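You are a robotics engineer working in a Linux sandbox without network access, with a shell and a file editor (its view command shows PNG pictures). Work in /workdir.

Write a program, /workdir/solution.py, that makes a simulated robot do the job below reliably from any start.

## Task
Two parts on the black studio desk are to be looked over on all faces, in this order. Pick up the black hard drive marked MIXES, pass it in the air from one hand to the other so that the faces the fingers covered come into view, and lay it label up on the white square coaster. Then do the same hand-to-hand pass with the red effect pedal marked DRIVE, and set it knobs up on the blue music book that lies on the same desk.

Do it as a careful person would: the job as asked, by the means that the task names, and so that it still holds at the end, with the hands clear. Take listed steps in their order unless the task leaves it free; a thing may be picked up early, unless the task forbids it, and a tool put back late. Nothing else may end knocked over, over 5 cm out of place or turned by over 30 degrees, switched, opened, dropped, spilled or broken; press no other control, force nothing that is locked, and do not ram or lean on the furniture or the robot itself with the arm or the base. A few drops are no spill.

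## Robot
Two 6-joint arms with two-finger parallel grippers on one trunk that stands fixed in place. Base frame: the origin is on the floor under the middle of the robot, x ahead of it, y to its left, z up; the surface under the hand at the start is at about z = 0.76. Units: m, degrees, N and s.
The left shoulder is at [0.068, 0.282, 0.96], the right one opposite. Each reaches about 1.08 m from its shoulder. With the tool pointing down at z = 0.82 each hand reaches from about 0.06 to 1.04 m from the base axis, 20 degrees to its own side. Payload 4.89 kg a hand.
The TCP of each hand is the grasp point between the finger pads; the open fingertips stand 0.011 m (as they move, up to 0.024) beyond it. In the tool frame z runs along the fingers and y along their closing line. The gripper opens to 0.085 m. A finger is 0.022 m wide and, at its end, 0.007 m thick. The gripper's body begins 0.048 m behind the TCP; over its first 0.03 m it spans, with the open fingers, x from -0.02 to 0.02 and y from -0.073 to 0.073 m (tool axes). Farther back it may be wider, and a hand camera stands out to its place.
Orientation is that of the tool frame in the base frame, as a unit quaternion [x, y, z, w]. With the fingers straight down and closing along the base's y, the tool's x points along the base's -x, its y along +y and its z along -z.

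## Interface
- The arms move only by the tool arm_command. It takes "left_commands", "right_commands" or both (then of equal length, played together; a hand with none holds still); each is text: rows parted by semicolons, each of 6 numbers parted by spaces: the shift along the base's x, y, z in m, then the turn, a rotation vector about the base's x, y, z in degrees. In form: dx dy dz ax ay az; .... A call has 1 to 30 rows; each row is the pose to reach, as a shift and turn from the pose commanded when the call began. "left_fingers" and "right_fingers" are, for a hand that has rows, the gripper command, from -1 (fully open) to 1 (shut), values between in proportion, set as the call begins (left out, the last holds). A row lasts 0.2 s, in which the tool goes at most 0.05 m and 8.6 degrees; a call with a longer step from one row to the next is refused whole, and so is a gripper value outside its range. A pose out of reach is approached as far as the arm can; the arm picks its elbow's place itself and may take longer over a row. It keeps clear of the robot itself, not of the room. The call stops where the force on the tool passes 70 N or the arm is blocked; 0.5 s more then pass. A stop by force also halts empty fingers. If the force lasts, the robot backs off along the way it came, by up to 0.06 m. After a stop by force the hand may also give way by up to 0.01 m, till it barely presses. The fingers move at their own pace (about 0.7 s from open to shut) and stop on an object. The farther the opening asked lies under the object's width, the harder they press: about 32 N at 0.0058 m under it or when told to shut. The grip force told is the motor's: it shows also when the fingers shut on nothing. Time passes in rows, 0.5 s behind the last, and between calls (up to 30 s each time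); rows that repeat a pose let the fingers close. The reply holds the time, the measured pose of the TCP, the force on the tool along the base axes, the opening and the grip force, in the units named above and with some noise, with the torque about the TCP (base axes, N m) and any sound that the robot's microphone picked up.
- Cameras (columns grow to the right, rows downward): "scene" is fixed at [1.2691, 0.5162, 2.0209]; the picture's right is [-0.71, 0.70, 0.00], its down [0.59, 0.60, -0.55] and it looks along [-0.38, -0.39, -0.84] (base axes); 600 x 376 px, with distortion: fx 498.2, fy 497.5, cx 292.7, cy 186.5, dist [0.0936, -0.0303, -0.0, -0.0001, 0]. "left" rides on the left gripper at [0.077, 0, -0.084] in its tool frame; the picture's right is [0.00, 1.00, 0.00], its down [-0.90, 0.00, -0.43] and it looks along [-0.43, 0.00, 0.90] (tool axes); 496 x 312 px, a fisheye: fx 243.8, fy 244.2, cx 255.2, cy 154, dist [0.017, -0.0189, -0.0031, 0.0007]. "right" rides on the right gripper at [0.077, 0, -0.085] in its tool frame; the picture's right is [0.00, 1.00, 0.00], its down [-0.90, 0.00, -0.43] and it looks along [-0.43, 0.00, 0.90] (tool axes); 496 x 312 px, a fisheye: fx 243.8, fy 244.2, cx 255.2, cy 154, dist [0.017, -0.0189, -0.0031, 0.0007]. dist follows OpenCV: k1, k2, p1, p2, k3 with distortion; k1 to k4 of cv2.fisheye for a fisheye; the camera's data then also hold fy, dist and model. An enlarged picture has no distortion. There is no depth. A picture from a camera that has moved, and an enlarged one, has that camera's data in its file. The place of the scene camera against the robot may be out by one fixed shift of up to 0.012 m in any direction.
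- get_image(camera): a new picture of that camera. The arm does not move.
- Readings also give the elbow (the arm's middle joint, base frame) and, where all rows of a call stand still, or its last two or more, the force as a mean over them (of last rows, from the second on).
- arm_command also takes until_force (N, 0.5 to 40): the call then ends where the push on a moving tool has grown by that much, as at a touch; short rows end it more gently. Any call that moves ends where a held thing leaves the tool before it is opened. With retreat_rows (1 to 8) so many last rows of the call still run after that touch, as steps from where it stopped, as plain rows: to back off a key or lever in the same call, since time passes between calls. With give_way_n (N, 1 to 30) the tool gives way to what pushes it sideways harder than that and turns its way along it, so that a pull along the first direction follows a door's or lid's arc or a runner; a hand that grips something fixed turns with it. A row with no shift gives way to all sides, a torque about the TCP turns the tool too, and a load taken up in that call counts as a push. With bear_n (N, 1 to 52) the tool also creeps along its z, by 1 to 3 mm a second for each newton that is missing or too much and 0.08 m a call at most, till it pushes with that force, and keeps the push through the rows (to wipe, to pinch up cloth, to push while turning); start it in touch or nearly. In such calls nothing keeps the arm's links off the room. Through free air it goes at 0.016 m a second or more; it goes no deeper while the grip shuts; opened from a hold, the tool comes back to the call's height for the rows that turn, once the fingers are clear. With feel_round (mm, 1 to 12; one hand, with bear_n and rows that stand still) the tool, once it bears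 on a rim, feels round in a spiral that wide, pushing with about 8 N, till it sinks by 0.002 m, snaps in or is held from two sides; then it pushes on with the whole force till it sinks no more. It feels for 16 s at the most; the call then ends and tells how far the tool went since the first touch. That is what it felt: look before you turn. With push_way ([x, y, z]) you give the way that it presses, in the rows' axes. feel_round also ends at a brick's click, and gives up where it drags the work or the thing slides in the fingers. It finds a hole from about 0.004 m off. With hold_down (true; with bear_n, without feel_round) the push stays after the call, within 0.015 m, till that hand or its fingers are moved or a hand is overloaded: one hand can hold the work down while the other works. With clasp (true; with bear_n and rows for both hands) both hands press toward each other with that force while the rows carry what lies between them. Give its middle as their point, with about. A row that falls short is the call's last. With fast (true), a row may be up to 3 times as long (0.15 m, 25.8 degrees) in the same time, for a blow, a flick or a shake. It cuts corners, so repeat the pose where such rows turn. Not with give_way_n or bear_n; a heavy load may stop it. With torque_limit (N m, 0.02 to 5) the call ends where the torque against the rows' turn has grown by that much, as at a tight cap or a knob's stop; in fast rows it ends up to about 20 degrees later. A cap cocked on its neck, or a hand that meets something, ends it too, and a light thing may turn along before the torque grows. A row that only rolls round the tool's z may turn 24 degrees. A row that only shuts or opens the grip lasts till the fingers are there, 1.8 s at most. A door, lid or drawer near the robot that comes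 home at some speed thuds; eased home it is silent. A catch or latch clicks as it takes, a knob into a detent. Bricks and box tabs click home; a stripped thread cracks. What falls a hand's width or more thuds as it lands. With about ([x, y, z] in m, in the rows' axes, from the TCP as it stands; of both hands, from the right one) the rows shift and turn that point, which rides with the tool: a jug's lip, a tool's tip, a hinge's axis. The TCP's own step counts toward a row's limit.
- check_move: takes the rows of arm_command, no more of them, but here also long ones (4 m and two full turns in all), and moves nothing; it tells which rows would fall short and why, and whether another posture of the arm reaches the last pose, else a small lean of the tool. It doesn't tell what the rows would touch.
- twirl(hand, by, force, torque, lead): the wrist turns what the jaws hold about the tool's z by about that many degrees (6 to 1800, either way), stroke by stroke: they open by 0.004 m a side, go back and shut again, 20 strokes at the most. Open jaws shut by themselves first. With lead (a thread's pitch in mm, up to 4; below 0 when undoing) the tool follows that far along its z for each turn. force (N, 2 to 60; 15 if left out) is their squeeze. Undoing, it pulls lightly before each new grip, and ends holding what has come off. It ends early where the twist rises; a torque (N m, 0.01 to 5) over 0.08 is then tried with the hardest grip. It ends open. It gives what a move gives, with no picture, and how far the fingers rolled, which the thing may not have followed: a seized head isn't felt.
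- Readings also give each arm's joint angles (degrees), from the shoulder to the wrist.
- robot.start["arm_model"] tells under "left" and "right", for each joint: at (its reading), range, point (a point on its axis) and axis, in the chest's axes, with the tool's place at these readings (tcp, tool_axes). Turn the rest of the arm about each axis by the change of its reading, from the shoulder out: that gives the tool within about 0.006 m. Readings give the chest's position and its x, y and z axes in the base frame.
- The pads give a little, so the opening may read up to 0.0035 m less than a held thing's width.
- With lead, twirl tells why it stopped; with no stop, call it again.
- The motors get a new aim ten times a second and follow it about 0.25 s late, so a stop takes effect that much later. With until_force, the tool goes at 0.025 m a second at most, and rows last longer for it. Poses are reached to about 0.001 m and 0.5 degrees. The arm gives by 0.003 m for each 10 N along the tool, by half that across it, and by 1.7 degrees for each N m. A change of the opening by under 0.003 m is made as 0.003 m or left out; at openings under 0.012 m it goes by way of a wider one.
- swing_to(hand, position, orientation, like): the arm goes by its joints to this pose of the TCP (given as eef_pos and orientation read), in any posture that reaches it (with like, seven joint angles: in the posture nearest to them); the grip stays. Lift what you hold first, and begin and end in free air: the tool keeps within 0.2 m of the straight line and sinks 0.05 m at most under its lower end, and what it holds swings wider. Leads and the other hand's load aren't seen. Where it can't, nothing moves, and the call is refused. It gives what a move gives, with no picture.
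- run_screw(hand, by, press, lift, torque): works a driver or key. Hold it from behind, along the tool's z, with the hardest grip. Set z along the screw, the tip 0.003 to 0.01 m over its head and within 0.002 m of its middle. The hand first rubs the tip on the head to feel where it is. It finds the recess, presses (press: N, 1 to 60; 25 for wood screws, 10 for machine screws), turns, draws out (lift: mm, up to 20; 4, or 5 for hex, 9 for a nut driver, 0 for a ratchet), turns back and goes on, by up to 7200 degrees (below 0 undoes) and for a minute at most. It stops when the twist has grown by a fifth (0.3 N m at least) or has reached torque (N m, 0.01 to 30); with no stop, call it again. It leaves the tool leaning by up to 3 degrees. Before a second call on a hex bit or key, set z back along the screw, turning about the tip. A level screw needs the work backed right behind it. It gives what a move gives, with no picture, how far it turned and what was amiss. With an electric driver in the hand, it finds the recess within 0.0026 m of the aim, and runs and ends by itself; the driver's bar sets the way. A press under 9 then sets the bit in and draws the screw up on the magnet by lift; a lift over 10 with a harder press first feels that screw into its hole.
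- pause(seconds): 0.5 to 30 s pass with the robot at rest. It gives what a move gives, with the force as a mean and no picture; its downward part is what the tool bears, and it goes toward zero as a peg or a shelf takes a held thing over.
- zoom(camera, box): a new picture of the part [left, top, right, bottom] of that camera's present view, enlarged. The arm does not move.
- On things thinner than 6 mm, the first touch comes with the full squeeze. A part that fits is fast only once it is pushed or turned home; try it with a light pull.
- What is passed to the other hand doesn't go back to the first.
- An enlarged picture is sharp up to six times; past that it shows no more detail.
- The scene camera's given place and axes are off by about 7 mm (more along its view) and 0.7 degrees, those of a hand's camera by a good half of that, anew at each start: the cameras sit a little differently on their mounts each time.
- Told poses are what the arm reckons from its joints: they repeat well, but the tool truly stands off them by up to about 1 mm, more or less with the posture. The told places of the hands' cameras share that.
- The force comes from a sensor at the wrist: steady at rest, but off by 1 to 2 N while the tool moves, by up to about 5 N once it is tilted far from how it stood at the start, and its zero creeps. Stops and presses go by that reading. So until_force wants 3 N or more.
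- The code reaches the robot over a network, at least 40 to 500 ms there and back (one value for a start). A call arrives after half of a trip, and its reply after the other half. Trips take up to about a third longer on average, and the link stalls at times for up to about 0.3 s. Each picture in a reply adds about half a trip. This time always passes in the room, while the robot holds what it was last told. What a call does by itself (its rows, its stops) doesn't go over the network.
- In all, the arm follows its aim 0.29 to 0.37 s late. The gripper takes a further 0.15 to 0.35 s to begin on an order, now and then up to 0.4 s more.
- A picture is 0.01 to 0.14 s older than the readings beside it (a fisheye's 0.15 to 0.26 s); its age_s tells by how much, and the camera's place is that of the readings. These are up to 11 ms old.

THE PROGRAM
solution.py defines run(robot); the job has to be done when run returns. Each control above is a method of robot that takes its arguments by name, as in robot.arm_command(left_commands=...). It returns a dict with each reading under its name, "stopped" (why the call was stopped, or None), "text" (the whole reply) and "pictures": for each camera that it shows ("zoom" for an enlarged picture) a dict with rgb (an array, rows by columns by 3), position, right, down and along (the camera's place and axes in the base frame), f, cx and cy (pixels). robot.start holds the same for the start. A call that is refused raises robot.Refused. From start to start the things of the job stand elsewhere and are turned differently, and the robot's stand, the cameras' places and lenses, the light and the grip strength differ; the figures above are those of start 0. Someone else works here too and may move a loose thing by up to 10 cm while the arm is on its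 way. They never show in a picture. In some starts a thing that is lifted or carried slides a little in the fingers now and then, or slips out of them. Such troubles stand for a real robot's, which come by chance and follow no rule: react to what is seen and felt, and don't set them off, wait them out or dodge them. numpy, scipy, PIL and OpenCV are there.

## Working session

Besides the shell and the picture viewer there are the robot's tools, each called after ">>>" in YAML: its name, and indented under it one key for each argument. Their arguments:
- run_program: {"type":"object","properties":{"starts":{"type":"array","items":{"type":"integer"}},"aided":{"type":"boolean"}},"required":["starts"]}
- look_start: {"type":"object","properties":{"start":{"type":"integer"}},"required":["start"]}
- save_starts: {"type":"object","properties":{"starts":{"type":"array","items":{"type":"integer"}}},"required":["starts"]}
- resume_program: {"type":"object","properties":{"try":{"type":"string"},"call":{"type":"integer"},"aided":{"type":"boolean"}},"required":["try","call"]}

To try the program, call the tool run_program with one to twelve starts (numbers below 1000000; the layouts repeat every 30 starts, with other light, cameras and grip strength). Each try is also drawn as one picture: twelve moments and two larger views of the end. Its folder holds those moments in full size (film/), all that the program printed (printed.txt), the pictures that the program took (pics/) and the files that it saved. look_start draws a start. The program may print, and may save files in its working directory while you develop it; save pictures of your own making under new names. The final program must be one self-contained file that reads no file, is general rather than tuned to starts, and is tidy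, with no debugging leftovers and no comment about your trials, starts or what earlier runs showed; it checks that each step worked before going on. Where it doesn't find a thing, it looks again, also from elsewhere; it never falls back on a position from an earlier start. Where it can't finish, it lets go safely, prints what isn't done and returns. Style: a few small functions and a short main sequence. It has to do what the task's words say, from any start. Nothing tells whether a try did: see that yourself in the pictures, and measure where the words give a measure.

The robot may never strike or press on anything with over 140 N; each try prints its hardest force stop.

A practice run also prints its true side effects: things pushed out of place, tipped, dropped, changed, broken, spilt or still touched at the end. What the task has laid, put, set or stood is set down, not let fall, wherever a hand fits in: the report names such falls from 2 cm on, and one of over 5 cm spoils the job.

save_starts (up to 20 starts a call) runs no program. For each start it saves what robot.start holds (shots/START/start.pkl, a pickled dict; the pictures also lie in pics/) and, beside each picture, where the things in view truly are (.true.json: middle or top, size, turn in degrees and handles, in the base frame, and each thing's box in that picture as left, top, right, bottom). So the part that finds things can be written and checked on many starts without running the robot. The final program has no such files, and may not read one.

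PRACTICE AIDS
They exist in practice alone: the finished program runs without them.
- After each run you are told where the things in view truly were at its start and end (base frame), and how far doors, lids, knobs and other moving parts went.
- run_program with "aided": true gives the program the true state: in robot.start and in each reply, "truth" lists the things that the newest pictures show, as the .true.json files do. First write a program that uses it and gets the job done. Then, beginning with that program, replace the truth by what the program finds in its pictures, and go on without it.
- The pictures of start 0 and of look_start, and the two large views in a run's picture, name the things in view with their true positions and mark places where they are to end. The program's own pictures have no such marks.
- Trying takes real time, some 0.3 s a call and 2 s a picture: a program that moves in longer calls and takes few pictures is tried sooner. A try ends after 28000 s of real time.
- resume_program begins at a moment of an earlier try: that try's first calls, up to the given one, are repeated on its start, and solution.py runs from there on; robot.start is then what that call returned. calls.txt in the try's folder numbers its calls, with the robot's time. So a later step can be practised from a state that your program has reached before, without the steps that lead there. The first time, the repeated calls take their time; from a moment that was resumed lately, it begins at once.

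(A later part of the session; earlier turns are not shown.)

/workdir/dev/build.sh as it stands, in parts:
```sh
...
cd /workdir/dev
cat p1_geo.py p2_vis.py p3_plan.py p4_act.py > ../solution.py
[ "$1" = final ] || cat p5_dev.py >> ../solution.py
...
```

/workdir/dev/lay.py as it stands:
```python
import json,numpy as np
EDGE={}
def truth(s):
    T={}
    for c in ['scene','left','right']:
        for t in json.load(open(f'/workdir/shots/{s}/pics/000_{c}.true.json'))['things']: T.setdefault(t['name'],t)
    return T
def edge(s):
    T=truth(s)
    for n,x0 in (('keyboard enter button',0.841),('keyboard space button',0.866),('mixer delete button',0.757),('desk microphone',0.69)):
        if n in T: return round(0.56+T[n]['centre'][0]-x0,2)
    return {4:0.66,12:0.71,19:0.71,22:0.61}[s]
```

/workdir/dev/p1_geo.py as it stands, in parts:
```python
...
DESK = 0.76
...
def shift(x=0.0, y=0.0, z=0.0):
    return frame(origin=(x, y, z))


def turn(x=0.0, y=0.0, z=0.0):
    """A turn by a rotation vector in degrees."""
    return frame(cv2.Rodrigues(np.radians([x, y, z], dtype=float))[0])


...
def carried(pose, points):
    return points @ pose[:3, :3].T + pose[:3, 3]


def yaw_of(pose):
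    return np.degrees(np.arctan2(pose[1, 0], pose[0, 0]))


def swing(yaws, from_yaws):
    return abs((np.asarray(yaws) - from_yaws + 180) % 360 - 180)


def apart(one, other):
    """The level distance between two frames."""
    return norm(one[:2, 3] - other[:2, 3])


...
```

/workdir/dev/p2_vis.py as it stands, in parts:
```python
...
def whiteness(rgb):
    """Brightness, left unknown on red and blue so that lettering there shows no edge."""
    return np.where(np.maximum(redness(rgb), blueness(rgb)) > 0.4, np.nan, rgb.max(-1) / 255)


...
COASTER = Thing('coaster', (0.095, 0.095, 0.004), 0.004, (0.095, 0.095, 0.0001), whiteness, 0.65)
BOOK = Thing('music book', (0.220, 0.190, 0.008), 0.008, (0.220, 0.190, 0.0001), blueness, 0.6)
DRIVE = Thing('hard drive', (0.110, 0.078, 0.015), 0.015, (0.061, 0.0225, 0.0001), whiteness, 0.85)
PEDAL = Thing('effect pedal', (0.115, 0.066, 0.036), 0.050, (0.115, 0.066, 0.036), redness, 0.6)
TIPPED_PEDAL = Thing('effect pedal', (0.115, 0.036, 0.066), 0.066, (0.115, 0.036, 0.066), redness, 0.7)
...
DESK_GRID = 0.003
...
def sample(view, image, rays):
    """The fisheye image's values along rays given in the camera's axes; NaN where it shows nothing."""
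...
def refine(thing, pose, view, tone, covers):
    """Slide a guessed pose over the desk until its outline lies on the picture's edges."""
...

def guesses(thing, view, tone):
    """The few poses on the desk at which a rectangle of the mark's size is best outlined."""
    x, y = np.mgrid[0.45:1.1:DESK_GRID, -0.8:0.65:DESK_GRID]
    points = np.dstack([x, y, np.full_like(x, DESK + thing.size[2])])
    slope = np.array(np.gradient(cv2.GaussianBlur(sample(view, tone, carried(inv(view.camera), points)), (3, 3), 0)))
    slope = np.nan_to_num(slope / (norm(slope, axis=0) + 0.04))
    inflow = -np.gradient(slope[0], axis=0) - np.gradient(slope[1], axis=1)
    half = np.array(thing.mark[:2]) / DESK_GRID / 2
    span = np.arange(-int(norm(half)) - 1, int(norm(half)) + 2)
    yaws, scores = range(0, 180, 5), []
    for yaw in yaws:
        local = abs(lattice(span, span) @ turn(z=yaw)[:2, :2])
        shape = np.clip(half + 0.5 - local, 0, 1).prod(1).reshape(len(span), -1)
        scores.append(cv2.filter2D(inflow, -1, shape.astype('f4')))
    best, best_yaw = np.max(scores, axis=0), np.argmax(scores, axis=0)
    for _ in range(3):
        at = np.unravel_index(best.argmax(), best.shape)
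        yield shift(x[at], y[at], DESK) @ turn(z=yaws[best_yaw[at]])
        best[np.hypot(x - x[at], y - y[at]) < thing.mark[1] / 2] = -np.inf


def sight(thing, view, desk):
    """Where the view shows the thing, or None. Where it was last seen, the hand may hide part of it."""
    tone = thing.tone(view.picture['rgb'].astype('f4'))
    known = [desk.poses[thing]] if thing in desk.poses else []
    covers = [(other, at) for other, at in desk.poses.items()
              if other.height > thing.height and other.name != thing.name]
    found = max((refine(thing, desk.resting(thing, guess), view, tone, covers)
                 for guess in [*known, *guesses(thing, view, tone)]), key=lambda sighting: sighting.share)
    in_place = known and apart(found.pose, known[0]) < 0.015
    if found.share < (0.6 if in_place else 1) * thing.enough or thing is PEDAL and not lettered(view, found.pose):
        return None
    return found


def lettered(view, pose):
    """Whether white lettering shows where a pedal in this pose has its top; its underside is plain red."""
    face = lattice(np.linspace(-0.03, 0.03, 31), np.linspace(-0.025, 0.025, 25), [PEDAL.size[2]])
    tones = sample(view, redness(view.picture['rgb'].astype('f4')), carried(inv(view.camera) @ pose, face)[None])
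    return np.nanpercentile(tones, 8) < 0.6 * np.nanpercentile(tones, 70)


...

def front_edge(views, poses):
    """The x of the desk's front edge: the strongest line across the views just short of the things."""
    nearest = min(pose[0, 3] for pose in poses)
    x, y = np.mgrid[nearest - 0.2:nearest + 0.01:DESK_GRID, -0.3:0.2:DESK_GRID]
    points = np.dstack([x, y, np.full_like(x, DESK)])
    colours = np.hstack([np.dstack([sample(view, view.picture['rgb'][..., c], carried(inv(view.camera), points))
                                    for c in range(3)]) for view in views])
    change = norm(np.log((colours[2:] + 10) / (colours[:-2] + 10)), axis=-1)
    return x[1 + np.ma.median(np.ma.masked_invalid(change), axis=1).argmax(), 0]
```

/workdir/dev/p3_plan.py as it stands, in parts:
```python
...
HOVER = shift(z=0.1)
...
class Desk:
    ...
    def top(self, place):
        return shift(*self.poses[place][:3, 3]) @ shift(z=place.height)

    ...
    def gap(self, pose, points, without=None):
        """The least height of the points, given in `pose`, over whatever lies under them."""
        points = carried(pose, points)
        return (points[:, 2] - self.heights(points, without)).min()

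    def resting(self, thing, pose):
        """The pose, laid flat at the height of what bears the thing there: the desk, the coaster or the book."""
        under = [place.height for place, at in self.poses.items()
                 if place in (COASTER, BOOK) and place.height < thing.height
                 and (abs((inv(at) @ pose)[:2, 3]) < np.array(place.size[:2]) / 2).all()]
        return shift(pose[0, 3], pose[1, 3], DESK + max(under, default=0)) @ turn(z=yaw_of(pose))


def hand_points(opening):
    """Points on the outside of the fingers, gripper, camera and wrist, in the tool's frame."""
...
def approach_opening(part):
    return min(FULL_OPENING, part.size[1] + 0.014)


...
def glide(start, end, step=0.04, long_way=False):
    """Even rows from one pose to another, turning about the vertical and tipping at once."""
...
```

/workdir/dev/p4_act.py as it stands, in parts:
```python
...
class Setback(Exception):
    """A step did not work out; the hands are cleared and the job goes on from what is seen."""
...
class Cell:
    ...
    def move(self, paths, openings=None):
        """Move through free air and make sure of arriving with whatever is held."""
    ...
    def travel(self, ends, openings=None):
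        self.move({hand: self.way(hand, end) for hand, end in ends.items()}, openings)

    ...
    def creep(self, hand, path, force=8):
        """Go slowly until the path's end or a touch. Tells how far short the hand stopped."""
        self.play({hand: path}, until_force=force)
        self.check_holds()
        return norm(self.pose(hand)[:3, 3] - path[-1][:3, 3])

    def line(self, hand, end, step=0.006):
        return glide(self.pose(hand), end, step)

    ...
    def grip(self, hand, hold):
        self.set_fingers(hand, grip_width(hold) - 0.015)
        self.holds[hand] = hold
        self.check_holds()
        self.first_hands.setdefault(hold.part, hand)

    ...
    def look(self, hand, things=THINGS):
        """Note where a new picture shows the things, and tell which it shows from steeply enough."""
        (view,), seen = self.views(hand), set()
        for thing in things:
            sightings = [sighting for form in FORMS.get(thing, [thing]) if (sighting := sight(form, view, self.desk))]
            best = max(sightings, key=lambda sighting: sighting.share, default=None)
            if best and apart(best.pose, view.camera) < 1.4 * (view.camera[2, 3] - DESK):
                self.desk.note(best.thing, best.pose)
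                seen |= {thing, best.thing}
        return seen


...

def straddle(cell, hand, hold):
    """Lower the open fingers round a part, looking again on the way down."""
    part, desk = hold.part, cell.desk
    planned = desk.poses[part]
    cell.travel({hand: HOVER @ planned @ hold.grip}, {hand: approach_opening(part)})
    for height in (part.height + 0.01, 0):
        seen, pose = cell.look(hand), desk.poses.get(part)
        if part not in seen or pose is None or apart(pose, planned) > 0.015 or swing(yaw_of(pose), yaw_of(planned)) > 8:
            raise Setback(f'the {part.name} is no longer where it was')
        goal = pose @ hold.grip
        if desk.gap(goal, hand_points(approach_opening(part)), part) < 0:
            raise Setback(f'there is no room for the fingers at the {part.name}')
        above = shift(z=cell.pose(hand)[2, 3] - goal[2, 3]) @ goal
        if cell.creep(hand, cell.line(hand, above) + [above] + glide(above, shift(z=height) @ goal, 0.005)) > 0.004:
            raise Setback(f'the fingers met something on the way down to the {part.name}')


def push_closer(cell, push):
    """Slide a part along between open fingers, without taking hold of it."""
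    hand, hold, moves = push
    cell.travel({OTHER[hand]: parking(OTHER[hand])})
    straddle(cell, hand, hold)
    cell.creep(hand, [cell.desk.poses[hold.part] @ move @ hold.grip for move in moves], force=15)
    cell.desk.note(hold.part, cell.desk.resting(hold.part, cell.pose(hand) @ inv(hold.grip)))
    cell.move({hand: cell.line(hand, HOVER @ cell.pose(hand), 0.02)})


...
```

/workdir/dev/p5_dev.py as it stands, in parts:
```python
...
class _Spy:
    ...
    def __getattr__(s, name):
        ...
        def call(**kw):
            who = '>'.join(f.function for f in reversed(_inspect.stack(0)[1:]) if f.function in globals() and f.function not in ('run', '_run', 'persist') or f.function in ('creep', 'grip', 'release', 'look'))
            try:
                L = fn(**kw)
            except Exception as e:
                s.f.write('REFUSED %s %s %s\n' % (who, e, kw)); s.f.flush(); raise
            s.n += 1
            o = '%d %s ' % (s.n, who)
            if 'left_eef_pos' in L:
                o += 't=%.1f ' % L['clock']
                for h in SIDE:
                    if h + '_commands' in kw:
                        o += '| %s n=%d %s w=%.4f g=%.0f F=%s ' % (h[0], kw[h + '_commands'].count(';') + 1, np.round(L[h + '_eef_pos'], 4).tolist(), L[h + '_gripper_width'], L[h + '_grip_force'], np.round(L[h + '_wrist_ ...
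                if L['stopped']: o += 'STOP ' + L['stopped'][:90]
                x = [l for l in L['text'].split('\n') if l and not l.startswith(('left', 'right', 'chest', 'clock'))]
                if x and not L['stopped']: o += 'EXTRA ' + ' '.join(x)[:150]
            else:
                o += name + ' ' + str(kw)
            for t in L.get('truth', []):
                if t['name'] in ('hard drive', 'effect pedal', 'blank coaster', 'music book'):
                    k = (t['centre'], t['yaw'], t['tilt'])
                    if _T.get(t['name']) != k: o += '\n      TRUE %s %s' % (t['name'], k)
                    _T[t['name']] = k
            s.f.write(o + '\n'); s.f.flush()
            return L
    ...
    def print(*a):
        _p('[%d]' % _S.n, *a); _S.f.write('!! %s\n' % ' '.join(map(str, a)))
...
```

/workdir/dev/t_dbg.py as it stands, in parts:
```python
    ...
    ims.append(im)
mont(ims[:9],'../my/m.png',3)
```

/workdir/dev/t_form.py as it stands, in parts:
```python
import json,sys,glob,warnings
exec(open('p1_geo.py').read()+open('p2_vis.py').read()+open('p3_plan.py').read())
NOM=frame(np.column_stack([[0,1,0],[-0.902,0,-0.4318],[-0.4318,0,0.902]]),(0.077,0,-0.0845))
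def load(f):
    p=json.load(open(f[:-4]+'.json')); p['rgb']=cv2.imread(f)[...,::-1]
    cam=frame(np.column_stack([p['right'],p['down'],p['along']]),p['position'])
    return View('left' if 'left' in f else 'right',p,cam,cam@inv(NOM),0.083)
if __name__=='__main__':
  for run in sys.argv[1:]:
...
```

View /workdir/my/m.png

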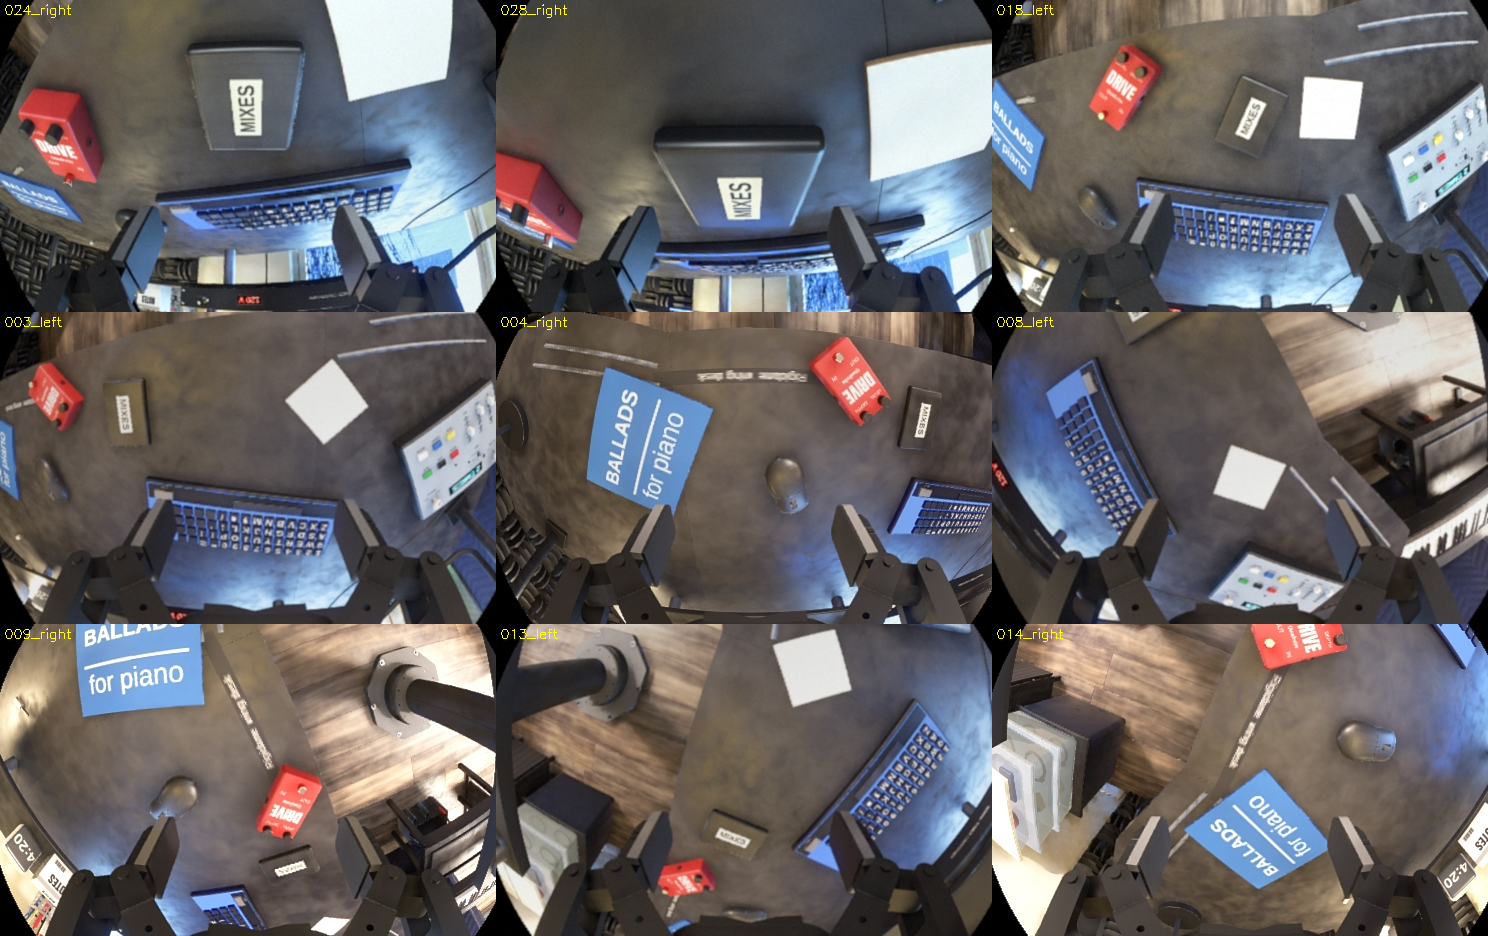

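```bash
cd /workdir/dev && cat > t_edge.py <<'EOF'
from t_form import *
import lay,re,os
def cases():
    for d in sorted(glob.glob('../runs/0[01]*_start*')):
        if d.split('/')[-1][:3] in ('003','004','005','006','009','010'): continue
        fs=sorted(glob.glob(d+'/pics/*t.png'))[:8]
        s=int(d.split('start')[1])%30
        yield d.split('/')[-1],[load(f) for f in fs],lay.edge(s),min(t['centre'][0] for n,t in lay.truth(s).items() if n in ('hard drive','blank coaster','effect pedal','music book'))
def rect(views,nearest):
    x, y = np.mgrid[nearest - 0.2:nearest + 0.03:DESK_GRID, -0.3:0.2:DESK_GRID]
    points = np.dstack([x, y, np.full_like(x, DESK)])
    return x[:,0],[np.dstack([sample(view, view.picture['rgb'][..., c], carried(inv(view.camera), points)) for c in range(3)]) for view in views]
if __name__=='__main__':
    v=load('../runs/012_start37/pics/028_right.png'); tone=whiteness(v.picture['rgb'].astype('f4'))
    print('true label share',refine(DRIVE,shift(0.707,0.2638,DESK)@turn(z=156.7),v,tone,[]).share)
    rows=[]
    for name,views,e,nearest in cases():
        x,ims=rect(views,nearest); c=np.hstack(ims)
        ch=np.ma.median(np.ma.masked_invalid(norm(np.log((c[2:]+10)/(c[:-2]+10)),axis=-1)),axis=1)
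        k=abs(x[1:-1]-e-0.015)<0.015
        print(name,e,'at edge %.3f else %.3f at %.3f'%(ch[k].max(),ch[~k].max(),x[1:-1][~k][ch[~k].argmax()]))
        if name in('012_start35','012_start34','012_start37'): rows.append(np.nan_to_num(c)[...,::-1].astype('u1'))
    cv2.imwrite('../my/m.png',np.vstack(rows))
EOF
python3 t_edge.py
```

```text
true label share 0.8695652173913043
007_start10 0.61 at edge 0.094 else 0.101 at 0.520
008_start0 0.66 at edge 0.233 else 0.165 at 0.749
008_start1 0.56 at edge 0.097 else 0.107 at 0.498
008_start12 0.71 at edge 0.075 else 0.338 at 0.677
008_start13 0.56 at edge 0.165 else 0.110 at 0.505
008_start3 0.56 at edge 0.196 else 0.105 at 0.509
008_start6 0.56 at edge 0.089 else 0.081 at 0.446
011_start12 0.71 at edge 0.080 else 0.362 at 0.677
011_start13 0.56 at edge 0.163 else 0.108 at 0.502
011_start16 0.61 at edge 0.101 else 0.136 at 0.609
011_start29 0.61 at edge 0.144 else 0.106 at 0.516
012_start32 0.56 at edge 0.197 else 0.120 at 0.438
012_start34 0.66 at edge 0.339 else 0.110 at 0.659
012_start35 0.61 at edge 0.117 else 0.100 at 0.701
012_start37 0.56 at edge 0.114 else 0.087 at 0.532
012_start38 0.56 at edge 0.150 else 0.116 at 0.515
012_start39 0.56 at edge 0.172 else 0.100 at 0.497
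012_start41 0.56 at edge 0.110 else 0.088 at 0.560
012_start44 0.56 at edge 0.195 else 0.121 at 0.484
012_start45 0.61 at edge 0.105 else 0.087 at 0.515
012_start47 0.56 at edge 0.170 else 0.098 at 0.489
```

View /workdir/my/m.png

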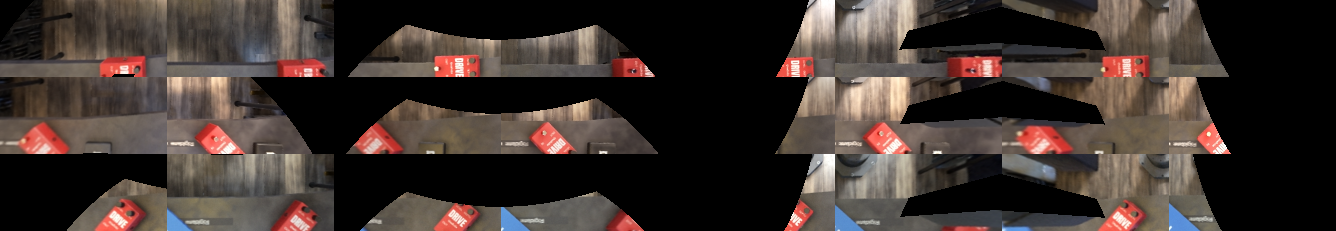

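```bash
cd /workdir/dev && cat > t_edge2.py <<'EOF'
from t_edge import *
N=('hard drive','blank coaster','effect pedal','music book')
for s in range(30):
    T=lay.truth(s); xs=np.array([T[n]['centre'][0] for n in N])-lay.edge(s)
    print('%d e%.2f mean %.3f min %.3f max %.3f mouse %s'%(s,lay.edge(s),xs.mean(),xs.min(),xs.max(),'computer mouse' in T and round(T['computer mouse']['centre'][0]-lay.edge(s),3)),end=' | ' if s%2==0 else '\n')
import matplotlib; matplotlib.use('Agg')
EOF
python3 t_edge2.py 2>&1 | head -16
cat > t_edge3.py <<'EOF'
from t_edge import *
for name,views,e,nearest in cases():
    x,ims=rect(views,nearest)
    g=np.hstack([(lambda l:abs(l[:,4:]-l[:,:-4]))(np.log(i.mean(-1)+10)) for i in ims])
    p=np.ma.median(np.ma.masked_invalid(g),axis=1)
    print(name.ljust(12),e,' '.join('%2.0f'%(100*np.interp(e+d,x,p)) if x[0]<=e+d<=x[-1] else ' .' for d in np.arange(-0.08,0.125,0.01)))
EOF
python3 t_edge3.py
```

```text
0 e0.66 mean 0.091 min 0.070 max 0.122 mouse 0.33 | 1 e0.56 mean 0.132 min 0.096 max 0.156 mouse 0.33
2 e0.56 mean 0.094 min 0.051 max 0.140 mouse 0.33 | 3 e0.56 mean 0.150 min 0.044 max 0.216 mouse 0.33
4 e0.66 mean 0.089 min 0.031 max 0.168 mouse 0.361 | 5 e0.61 mean 0.140 min 0.090 max 0.199 mouse 0.264
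6 e0.56 mean 0.112 min 0.077 max 0.186 mouse 0.33 | 7 e0.56 mean 0.134 min 0.091 max 0.169 mouse 0.33
8 e0.56 mean 0.102 min 0.071 max 0.121 mouse False | 9 e0.56 mean 0.131 min 0.107 max 0.174 mouse False
10 e0.61 mean 0.103 min 0.071 max 0.135 mouse False | 11 e0.56 mean 0.143 min 0.086 max 0.167 mouse 0.33
12 e0.71 mean 0.086 min 0.032 max 0.147 mouse False | 13 e0.56 mean 0.140 min 0.106 max 0.178 mouse 0.33
14 e0.56 mean 0.124 min 0.064 max 0.194 mouse 0.33 | 15 e0.61 mean 0.121 min 0.087 max 0.163 mouse False
16 e0.61 mean 0.129 min 0.049 max 0.187 mouse False | 17 e0.56 mean 0.099 min 0.054 max 0.173 mouse 0.286
18 e0.56 mean 0.157 min 0.138 max 0.174 mouse False | 19 e0.71 mean 0.071 min 0.036 max 0.109 mouse False
20 e0.56 mean 0.129 min 0.105 max 0.162 mouse 0.33 | 21 e0.56 mean 0.106 min 0.050 max 0.162 mouse False
22 e0.61 mean 0.107 min 0.071 max 0.153 mouse 0.272 | 23 e0.61 mean 0.097 min 0.045 max 0.145 mouse False
24 e0.56 mean 0.141 min 0.126 max 0.147 mouse 0.33 | 25 e0.56 mean 0.089 min 0.043 max 0.136 mouse 0.33
26 e0.56 mean 0.119 min 0.042 max 0.173 mouse False | 27 e0.56 mean 0.133 min 0.107 max 0.151 mouse 0.33
28 e0.56 mean 0.105 min 0.046 max 0.192 mouse False | 29 e0.61 mean 0.119 min 0.049 max 0.182 mouse 0.33
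Traceback (most recent call last):
007_start10  0.61 11 10 11 10 11 10 11 10 11  7  4  3  3  3  4  4  4  6  .  .  .
008_start0   0.66 10 11 11 11 10  9  9 10 10  8  5  4  5  5  6  7  7  9  .  .  .
008_start1   0.56  9 11 13 10 12 12 11 12 10  6  4  4  3  3  4  4  5  6  6  6  5
008_start12  0.71 10  9  9  8  5  3  3  3  4  4  4  5  7  4  3  .  .  .  .  .  .
008_start13  0.56 11 10 12 11 12 12 12 12 12  8  3  2  2  2  3  3  3  3  3  3  3
008_start3   0.56  9  9 12 12 11 11 12 11 12 10  5  3  3  3  4  3  .  .  .  .  .
008_start6   0.56  9 10 12 11 10 10 11 11 11  6  4  4  3  3  3  3  4  4  3  .  .
011_start12  0.71  9  9  8  8  5  3  3  3  4  4  4  5  7  4  3  .  .  .  .  .  .
011_start13  0.56 10  9 12 11 12 12 12 11 12  8  3  2  2  2  3  3  3  3  3  3  4
011_start16  0.61 10 11 10 11 10 10 11  9  6  4  2  2  2  2  2  2  .  .  .  .  .
011_start29  0.61 12 11 10 11 11 10 10 11 12 10  5  2  2  2  3  3  .  .  .  .  .
012_start32  0.56 11 10 12 13 11 12 12 11 11  9  4  5  5  7  6  6  .  .  .  .  .
012_start34  0.66 11 11 10 10  9  9  9  9  9  9  5  4  4  4  .  .  .  .  .  .  .
012_start35  0.61 11 11 11 12 12 11 11 11 11  6  3  3  3  3  4  4  5  6  5  6  .
012_start37  0.56  9  9 10 12 11 11 11 11 11  8  4  3  4  4  4  4  4  5  4  4  .
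012_start38  0.56 10 10 11 11 11 11 11 10 12  9  4  3  3  3  4  4  4  4  .  .  .
012_start39  0.56 10 11 10 11 12 11 12 11 12 10  4  3  3  3  4  3  3  3  4  5  6
012_start41  0.56 10 11 13 11 10 12 12 12 10  8  4  3  3  3  3  3  3  3  4  4  .
012_start44  0.56 10  9 11 12 11 11 12 11 11  8  4  3  3  3  4  3  4  4  .  .  .
012_start45  0.61 12 11 10 11 11 10 10 10 10  9  5  3  3  3  3  4  4  5  5  4  .
012_start47  0.56 10 11 12 12 11 12 11 12 10  6  3  3  4  4  5  4  6  .  .  .  .
```

```bash
cd /workdir/dev && python3 - <<'EOF'
def sub(f,a,b):
    s=open(f).read(); assert a in s,a; open(f,'w').write(s.replace(a,b))
s=open('p2_vis.py').read()
s=s[:s.index('def front_edge')]+'''def front_edge(views, poses):
    """The x of the desk's front edge, where the grain of the floor gives way to the smooth top."""
    middle = np.mean([pose[0, 3] for pose in poses])
    x, y = np.mgrid[middle - 0.2:middle - 0.02:DESK_GRID, -0.3:0.2:DESK_GRID]
    points = np.dstack([x, y, np.full_like(x, DESK)])
    shades = [np.log(10 + sample(view, view.picture['rgb'].mean(-1), carried(inv(view.camera), points)))
              for view in views]
    grain = np.ma.median(np.ma.masked_invalid(np.hstack([abs(shade[:, 4:] - shade[:, :-4]) for shade in shades])), 1)
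    return x[np.cumsum(grain - grain.mean()).argmax(), 0]
'''
open('p2_vis.py','w').write(s)
sub('p2_vis.py','''def guesses(thing, view, tone):''','''def in_steep_view(view, x, y):
    return np.hypot(x - view.camera[0, 3], y - view.camera[1, 3]) < 1.4 * (view.camera[2, 3] - DESK)


def guesses(thing, view, tone):''')
sub('p2_vis.py',"""np.max(scores, axis=0), np.argmax(scores, axis=0)""","""np.max(scores, axis=0) * in_steep_view(view, x, y), np.argmax(scores, axis=0)""")
s=open('p2_vis.py').read()
a=s.index('    found = max((refine'); b=s.index('def lettered')
s=s[:a]+'''    for found in sorted((refine(thing, desk.resting(thing, guess), view, tone, covers)
                         for guess in [*known, *guesses(thing, view, tone)]), key=lambda sighting: -sighting.share):
        in_place = known and apart(found.pose, known[0]) < 0.015
        if (found.share >= (0.6 if in_place else 1) * thing.enough and in_steep_view(view, *found.pose[:2, 3])
                and (thing is not PEDAL or lettered(view, found.pose))):
            return found
        if found.share > 0.6 * thing.enough:
            continue
    return None


'''+s[b:]
s=s.replace("""        if found.share > 0.6 * thing.enough:
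            continue
""","")
open('p2_vis.py','w').write(s)
sub('p4_act.py','''        """Note where a new picture shows the things, and tell which it shows from steeply enough."""''','''        """Note where a new picture shows the things, and tell which it shows."""''')
sub('p4_act.py','''            best = max(sightings, key=lambda sighting: sighting.share, default=None)
            if best and apart(best.pose, view.camera) < 1.4 * (view.camera[2, 3] - DESK):
''','''            if sightings:
                best = max(sightings, key=lambda sighting: sighting.share)
''')
s=open('p4_act.py').read()
a=s.index('def straddle'); b=s.index('def push_closer')
s=s[:a]+'''def still_there(cell, hand, part):
    """Look at the part under the hand and tell whether it shows; a setback if it shows elsewhere."""
    before, seen = cell.desk.poses[part], cell.look(hand)
    pose = cell.desk.poses.get(part)
    if pose is None or apart(pose, before) > 0.015 or swing(yaw_of(pose), yaw_of(before)) > 8:
        raise Setback(f'the {part.name} has moved')
    return part in seen


def lower(cell, hand, hold, height):
    """Centre the open fingers over the part and bring them gently down to a height over their grip."""
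    part = hold.part
    goal = cell.desk.poses[part] @ hold.grip
    if cell.desk.gap(goal, hand_points(approach_opening(part)), part) < 0:
        raise Setback(f'there is no room for the fingers at the {part.name}')
    above = shift(z=cell.pose(hand)[2, 3] - goal[2, 3]) @ goal
    if cell.creep(hand, cell.line(hand, above) + [above] + glide(above, shift(z=height) @ goal, 0.005)) > 0.004:
        raise Setback(f'the fingers met something on the way down to the {part.name}')


def straddle(cell, hand, hold):
    """Put the open fingers round a part, looking again on the way down."""
    part = hold.part
    hover = HOVER @ cell.desk.poses[part] @ hold.grip
    cell.travel({hand: hover}, {hand: approach_opening(part)})
    still_there(cell, hand, part)
    lower(cell, hand, hold, part.height + 0.01)
    if not still_there(cell, hand, part):
        cell.move({hand: cell.line(hand, hover, 0.02)})
        if not still_there(cell, hand, part):
            raise Setback(f'the {part.name} is not under the hand')
    lower(cell, hand, hold, 0)


'''+s[b:]
open('p4_act.py','w').write(s)
EOF
cat > t_edge4.py <<'EOF'
from t_edge import *
for name,views,e,nearest in cases():
    T=lay.truth(int(name.split('start')[1])%30)
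    poses=[shift(*T[n]['centre']) for n in ('hard drive','blank coaster','effect pedal','music book')]
    print(name[4:],'%+.3f'%(front_edge(views,poses)-e),end='; ')
EOF
python3 t_edge4.py; echo; sed -n '/^def sight/,/^def lettered/p' p2_vis.py
```

```text
start10 +0.005; start0 +0.002; start1 +0.004; start12 -0.045; start13 +0.012; start3 +0.016; start6 +0.008; start12 -0.045; start13 +0.012; start16 -0.003; start29 +0.015; start32 +0.005; start34 +0.015; start35 +0.006; start37 +0.012; start38 +0.010; start39 +0.012; start41 +0.009; start44 +0.011; start45 +0.014; start47 +0.004; 
def sight(thing, view, desk):
    """Where the view shows the thing, or None. Where it was last seen, the hand may hide part of it."""
    tone = thing.tone(view.picture['rgb'].astype('f4'))
    known = [desk.poses[thing]] if thing in desk.poses else []
    covers = [(other, at) for other, at in desk.poses.items()
              if other.height > thing.height and other.name != thing.name]
    for found in sorted((refine(thing, desk.resting(thing, guess), view, tone, covers)
                         for guess in [*known, *guesses(thing, view, tone)]), key=lambda sighting: -sighting.share):
        in_place = known and apart(found.pose, known[0]) < 0.015
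        if (found.share >= (0.6 if in_place else 1) * thing.enough and in_steep_view(view, *found.pose[:2, 3])
                and (thing is not PEDAL or lettered(view, found.pose))):
            return found
    return None


def lettered(view, pose):
```

```bash
cd /workdir/dev && cat build.sh && wc -l p*.py && cat p1_geo.py && cat p2_vis.py
```

```text
#!/bin/bash
cd /workdir/dev
cat p1_geo.py p2_vis.py p3_plan.py p4_act.py > ../solution.py
[ "$1" = final ] || cat p5_dev.py >> ../solution.py
python3 -m py_compile ../solution.py && wc -l ../solution.py
   75 p1_geo.py
  193 p2_vis.py
  274 p3_plan.py
  406 p4_act.py
   61 p5_dev.py
 1009 total
"""Pass the hard drive and the effect pedal from hand to hand and set each on its place."""
import itertools
from collections import Counter, namedtuple

import cv2
import numpy as np
from numpy.linalg import inv, norm
from scipy.optimize import least_squares
from scipy.spatial.transform import Rotation

DESK = 0.76
SIDE = {'left': 1, 'right': -1}
OTHER = {'left': 'right', 'right': 'left'}


# ---------------------------------------------------------------- frames (4 x 4 matrices)

def frame(axes=np.eye(3), origin=(0, 0, 0)):
    matrix = np.eye(4)
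    matrix[:3, :3], matrix[:3, 3] = axes, origin
    return matrix


def shift(x=0.0, y=0.0, z=0.0):
    return frame(origin=(x, y, z))


def turn(x=0.0, y=0.0, z=0.0):
    """A turn by a rotation vector in degrees."""
    return frame(cv2.Rodrigues(np.radians([x, y, z], dtype=float))[0])


def turn_between(start, end):
    """The rotation vector, in base axes and degrees, from one frame to another."""
    return Rotation.from_matrix(end[:3, :3] @ start[:3, :3].T).as_rotvec(degrees=True)


def carried(pose, points):
    return points @ pose[:3, :3].T + pose[:3, 3]


def yaw_of(pose):
    return np.degrees(np.arctan2(pose[1, 0], pose[0, 0]))


def swing(yaws, from_yaws):
    return abs((np.asarray(yaws) - from_yaws + 180) % 360 - 180)


def apart(one, other):
    """The level distance between two frames."""
    return norm(one[:2, 3] - other[:2, 3])


def lattice(*axes):
    return np.array(list(itertools.product(*axes)), dtype=float)


def best_first(options):
    """Options that begin with their cost, the cheapest first."""
    return sorted(options, key=lambda option: option[0])


def shoulder(hand):
    return shift(0.06, 0.42 * SIDE[hand], 0.96)


def tool_pose(readings, hand):
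    return frame(Rotation.from_quat(readings[hand + '_orientation']).as_matrix(), readings[hand + '_eef_pos'])


def fingertip(opening):
    """How far the fingertips stand beyond the TCP."""
    return np.sqrt(0.0575 ** 2 - (opening / 2 - 0.0057) ** 2) - 0.033


# ---------------------------------------------------------------- the things and how they look

def redness(rgb):
    return np.maximum(0.15, (rgb[..., 0] - rgb[..., 1:].max(-1)) / (rgb[..., 0] + 40))


def blueness(rgb):
    return np.maximum(0.0, (rgb[..., 2] - rgb[..., 0]) / (rgb[..., 2] + 40))


def whiteness(rgb):
    """Brightness, left unknown on red and blue so that lettering there shows no edge."""
    return np.where(np.maximum(redness(rgb), blueness(rgb)) > 0.4, np.nan, rgb.max(-1) / 255)


# A thing's frame lies in the middle of its underside, x along its length. `size` is its body and
# `height` includes knobs. `mark` is the box, flush with the body's top, that shows `tone`; the
# thing counts as seen when the share `enough` of that box's outline is.
Thing = namedtuple('Thing', 'name size height mark tone enough')
COASTER = Thing('coaster', (0.095, 0.095, 0.004), 0.004, (0.095, 0.095, 0.0001), whiteness, 0.65)
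BOOK = Thing('music book', (0.220, 0.190, 0.008), 0.008, (0.220, 0.190, 0.0001), blueness, 0.6)
DRIVE = Thing('hard drive', (0.110, 0.078, 0.015), 0.015, (0.061, 0.0225, 0.0001), whiteness, 0.85)
PEDAL = Thing('effect pedal', (0.115, 0.066, 0.036), 0.050, (0.115, 0.066, 0.036), redness, 0.6)
TIPPED_PEDAL = Thing('effect pedal', (0.115, 0.036, 0.066), 0.066, (0.115, 0.036, 0.066), redness, 0.7)
THINGS = (PEDAL, DRIVE, BOOK, COASTER)
FORMS = {PEDAL: (PEDAL, TIPPED_PEDAL)}


# ---------------------------------------------------------------- vision

View = namedtuple('View', 'hand picture camera tool opening')
Sighting = namedtuple('Sighting', 'thing view pose rays share')
BOX = lattice((-0.5, 0.5), (-0.5, 0.5), (-1, 0))
BOX_EDGES = np.array([(i, j) for i, j in itertools.combinations(range(8), 2) if i ^ j in (1, 2, 4)])
DESK_GRID = 0.003


def view_of(hand, picture, mount, readings):
    axes = np.column_stack([picture['right'], picture['down'], picture['along']])
    return View(hand, picture, frame(axes, picture['position']) @ mount,
                tool_pose(readings, hand), readings[hand + '_gripper_width'])


def meets_pad(view, rays):
    """Which rays end on the pale edges of the hand's own finger pads."""
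    camera = inv(view.tool) @ view.camera
    ways = rays @ camera[:3, :3].T
    spots = camera[:3, 3] + ways * (camera[0, 3] - 0.011) / np.maximum(-ways[..., :1], 1e-6)
    beside_pad = abs(abs(spots[..., 1]) - view.opening / 2 - 0.004)
    return (spots[..., 2] < fingertip(view.opening) + 0.005) & (beside_pad < 0.009)


def sample(view, image, rays):
    """The fisheye image's values along rays given in the camera's axes; NaN where it shows nothing."""
    picture, k = view.picture, view.picture['dist']
    off_axis = np.hypot(rays[..., 0], rays[..., 1]) + 1e-12
    angle = np.arctan2(off_axis, rays[..., 2])
    scale = angle * np.polyval([k[3], k[2], k[1], k[0], 1], angle ** 2) / off_axis
    column = np.where((angle > 0.95) | meets_pad(view, rays), -9, picture['cx'] + picture['f'] * rays[..., 0] * scale)
    row = picture['cy'] + picture['fy'] * rays[..., 1] * scale
    return cv2.remap(image.astype('f4'), column.astype('f4'), row.astype('f4'), cv2.INTER_LINEAR,
                     borderMode=cv2.BORDER_CONSTANT, borderValue=np.nan)


def outline(thing, pose, camera):
    """The ends and outward normals, in camera axes, of the edges that bound the thing's mark."""
    corners = carried(inv(camera) @ pose, BOX * thing.mark + (0, 0, thing.size[2]))
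    starts, ends = corners[BOX_EDGES.T]
    normals = np.cross(starts, ends)
    normals /= -(norm(normals, axis=1) * np.sign(normals @ corners.mean(0)))[:, None]
    bounding = (normals @ corners.T).max(1) < 1e-9
    return starts[bounding], ends[bounding], normals[bounding]


def misses(thing, pose, view, rays):
    """How many pixels each ray passes outside the outline."""
    return (rays @ outline(thing, pose, view.camera)[2].T).max(1) * view.picture['f']


def edge_rays(thing, pose, view, tone, covers, reach):
    """Rays to where the tone falls off within `reach` pixels of the outline, and how many should be found."""
    spots, outwards = [], []
    for start, end, normal in zip(*outline(thing, pose, view.camera)):
        length = norm(end - start)
        for along in np.arange(0.005, length - 0.004, 0.003):
            spots.append(start + (end - start) * along / length)
            outwards.append(normal / view.picture['f'])
    spots, outwards = spots / norm(spots, axis=1, keepdims=True), np.array(outwards)
    bare = np.ones(len(spots), bool)
    for cover, at in covers:
        bare &= misses(cover._replace(mark=cover.size), at, view, spots) > 1.5
    steps = np.linspace(reach, -reach, 10 * reach + 1)
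    rise = np.maximum.accumulate(sample(view, tone, spots[:, None] + outwards[:, None] * steps[:, None]), axis=1)
    outside, inside = rise[:, :1], rise[:, -1:]
    edge = reach - 0.2 * ((rise < (outside + inside) / 2).sum(1, keepdims=True) - 0.5)
    rays = spots + outwards * edge
    return rays[bare & (inside > 1.3 * outside + 0.12)[:, 0]], max(bare.sum(), 0.4 * len(spots))


def slid(pose, by):
    return pose @ shift(by[0] / 1000, by[1] / 1000) @ turn(z=by[2])


def refine(thing, pose, view, tone, covers):
    """Slide a guessed pose over the desk until its outline lies on the picture's edges."""
    for reach in (14, 8, 4):
        rays, expected = edge_rays(thing, pose, view, tone, covers, reach)
        if len(rays) < expected / 4:
            return Sighting(thing, view, pose, rays, 0.0)
        fit = least_squares(lambda p: np.r_[misses(thing, slid(pose, p), view, rays) - np.tanh(p[3]), p[:3] / 30, p[3]],
                            np.zeros(4), loss='cauchy', f_scale=reach / 5, xtol=1e-3, ftol=1e-3)
        pose = slid(pose, fit.x)
    return Sighting(thing, view, pose, rays, (abs(fit.fun[:-4]) < 1.2).sum() / expected)


def in_steep_view(view, x, y):
    return np.hypot(x - view.camera[0, 3], y - view.camera[1, 3]) < 1.4 * (view.camera[2, 3] - DESK)


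def guesses(thing, view, tone):
    """The few poses on the desk at which a rectangle of the mark's size is best outlined."""
    x, y = np.mgrid[0.45:1.1:DESK_GRID, -0.8:0.65:DESK_GRID]
    points = np.dstack([x, y, np.full_like(x, DESK + thing.size[2])])
    slope = np.array(np.gradient(cv2.GaussianBlur(sample(view, tone, carried(inv(view.camera), points)), (3, 3), 0)))
    slope = np.nan_to_num(slope / (norm(slope, axis=0) + 0.04))
    inflow = -np.gradient(slope[0], axis=0) - np.gradient(slope[1], axis=1)
    half = np.array(thing.mark[:2]) / DESK_GRID / 2
    span = np.arange(-int(norm(half)) - 1, int(norm(half)) + 2)
    yaws, scores = range(0, 180, 5), []
    for yaw in yaws:
        local = abs(lattice(span, span) @ turn(z=yaw)[:2, :2])
        shape = np.clip(half + 0.5 - local, 0, 1).prod(1).reshape(len(span), -1)
        scores.append(cv2.filter2D(inflow, -1, shape.astype('f4')))
    best, best_yaw = np.max(scores, axis=0) * in_steep_view(view, x, y), np.argmax(scores, axis=0)
    for _ in range(3):
        at = np.unravel_index(best.argmax(), best.shape)
        yield shift(x[at], y[at], DESK) @ turn(z=yaws[best_yaw[at]])
        best[np.hypot(x - x[at], y - y[at]) < thing.mark[1] / 2] = -np.inf


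def sight(thing, view, desk):
    """Where the view shows the thing, or None. Where it was last seen, the hand may hide part of it."""
    tone = thing.tone(view.picture['rgb'].astype('f4'))
    known = [desk.poses[thing]] if thing in desk.poses else []
    covers = [(other, at) for other, at in desk.poses.items()
              if other.height > thing.height and other.name != thing.name]
    for found in sorted((refine(thing, desk.resting(thing, guess), view, tone, covers)
                         for guess in [*known, *guesses(thing, view, tone)]), key=lambda sighting: -sighting.share):
        in_place = known and apart(found.pose, known[0]) < 0.015
        if (found.share >= (0.6 if in_place else 1) * thing.enough and in_steep_view(view, *found.pose[:2, 3])
                and (thing is not PEDAL or lettered(view, found.pose))):
            return found
    return None


def lettered(view, pose):
    """Whether white lettering shows where a pedal in this pose has its top; its underside is plain red."""
    face = lattice(np.linspace(-0.03, 0.03, 31), np.linspace(-0.025, 0.025, 25), [PEDAL.size[2]])
    tones = sample(view, redness(view.picture['rgb'].astype('f4')), carried(inv(view.camera) @ pose, face)[None])
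    return np.nanpercentile(tones, 8) < 0.6 * np.nanpercentile(tones, 70)


def calibrate(sightings):
    """The corrections to each camera's seat, and the things' poses, with which all sightings agree best."""
    best = {sighting.thing: sighting.pose for sighting in sorted(sightings, key=lambda sighting: sighting.share)}

    def unpack(p):
        own = dict(zip(best, p[12:].reshape(-1, 4)))
        return ({hand: shift(*m[:3] * 0.003) @ turn(*m[3:] * 0.3) for hand, m in zip(SIDE, p[:12].reshape(2, 6))},
                {thing: slid(best[thing], own[thing]) for thing in best}, {thing: own[thing][3] for thing in best})

    def disagreement(p):
        mounts, poses, blur = unpack(p)
        return np.concatenate([p[:12]] + [
            misses(thing, poses[thing], view._replace(camera=view.camera @ mounts[view.hand]), rays) - blur[thing]
            for thing, view, _, rays, _ in sightings])

    values = np.zeros(12 + 4 * len(best))
    for loss in ('soft_l1', 'cauchy'):
        values = least_squares(disagreement, values, loss=loss, f_scale=0.7, ftol=1e-4).x
    return unpack(values)[:2]


def front_edge(views, poses):
    """The x of the desk's front edge, where the grain of the floor gives way to the smooth top."""
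    middle = np.mean([pose[0, 3] for pose in poses])
    x, y = np.mgrid[middle - 0.2:middle - 0.02:DESK_GRID, -0.3:0.2:DESK_GRID]
    points = np.dstack([x, y, np.full_like(x, DESK)])
    shades = [np.log(10 + sample(view, view.picture['rgb'].mean(-1), carried(inv(view.camera), points)))
              for view in views]
    grain = np.ma.median(np.ma.masked_invalid(np.hstack([abs(shade[:, 4:] - shade[:, :-4]) for shade in shades])), 1)
    return x[np.cumsum(grain - grain.mean()).argmax(), 0]
```

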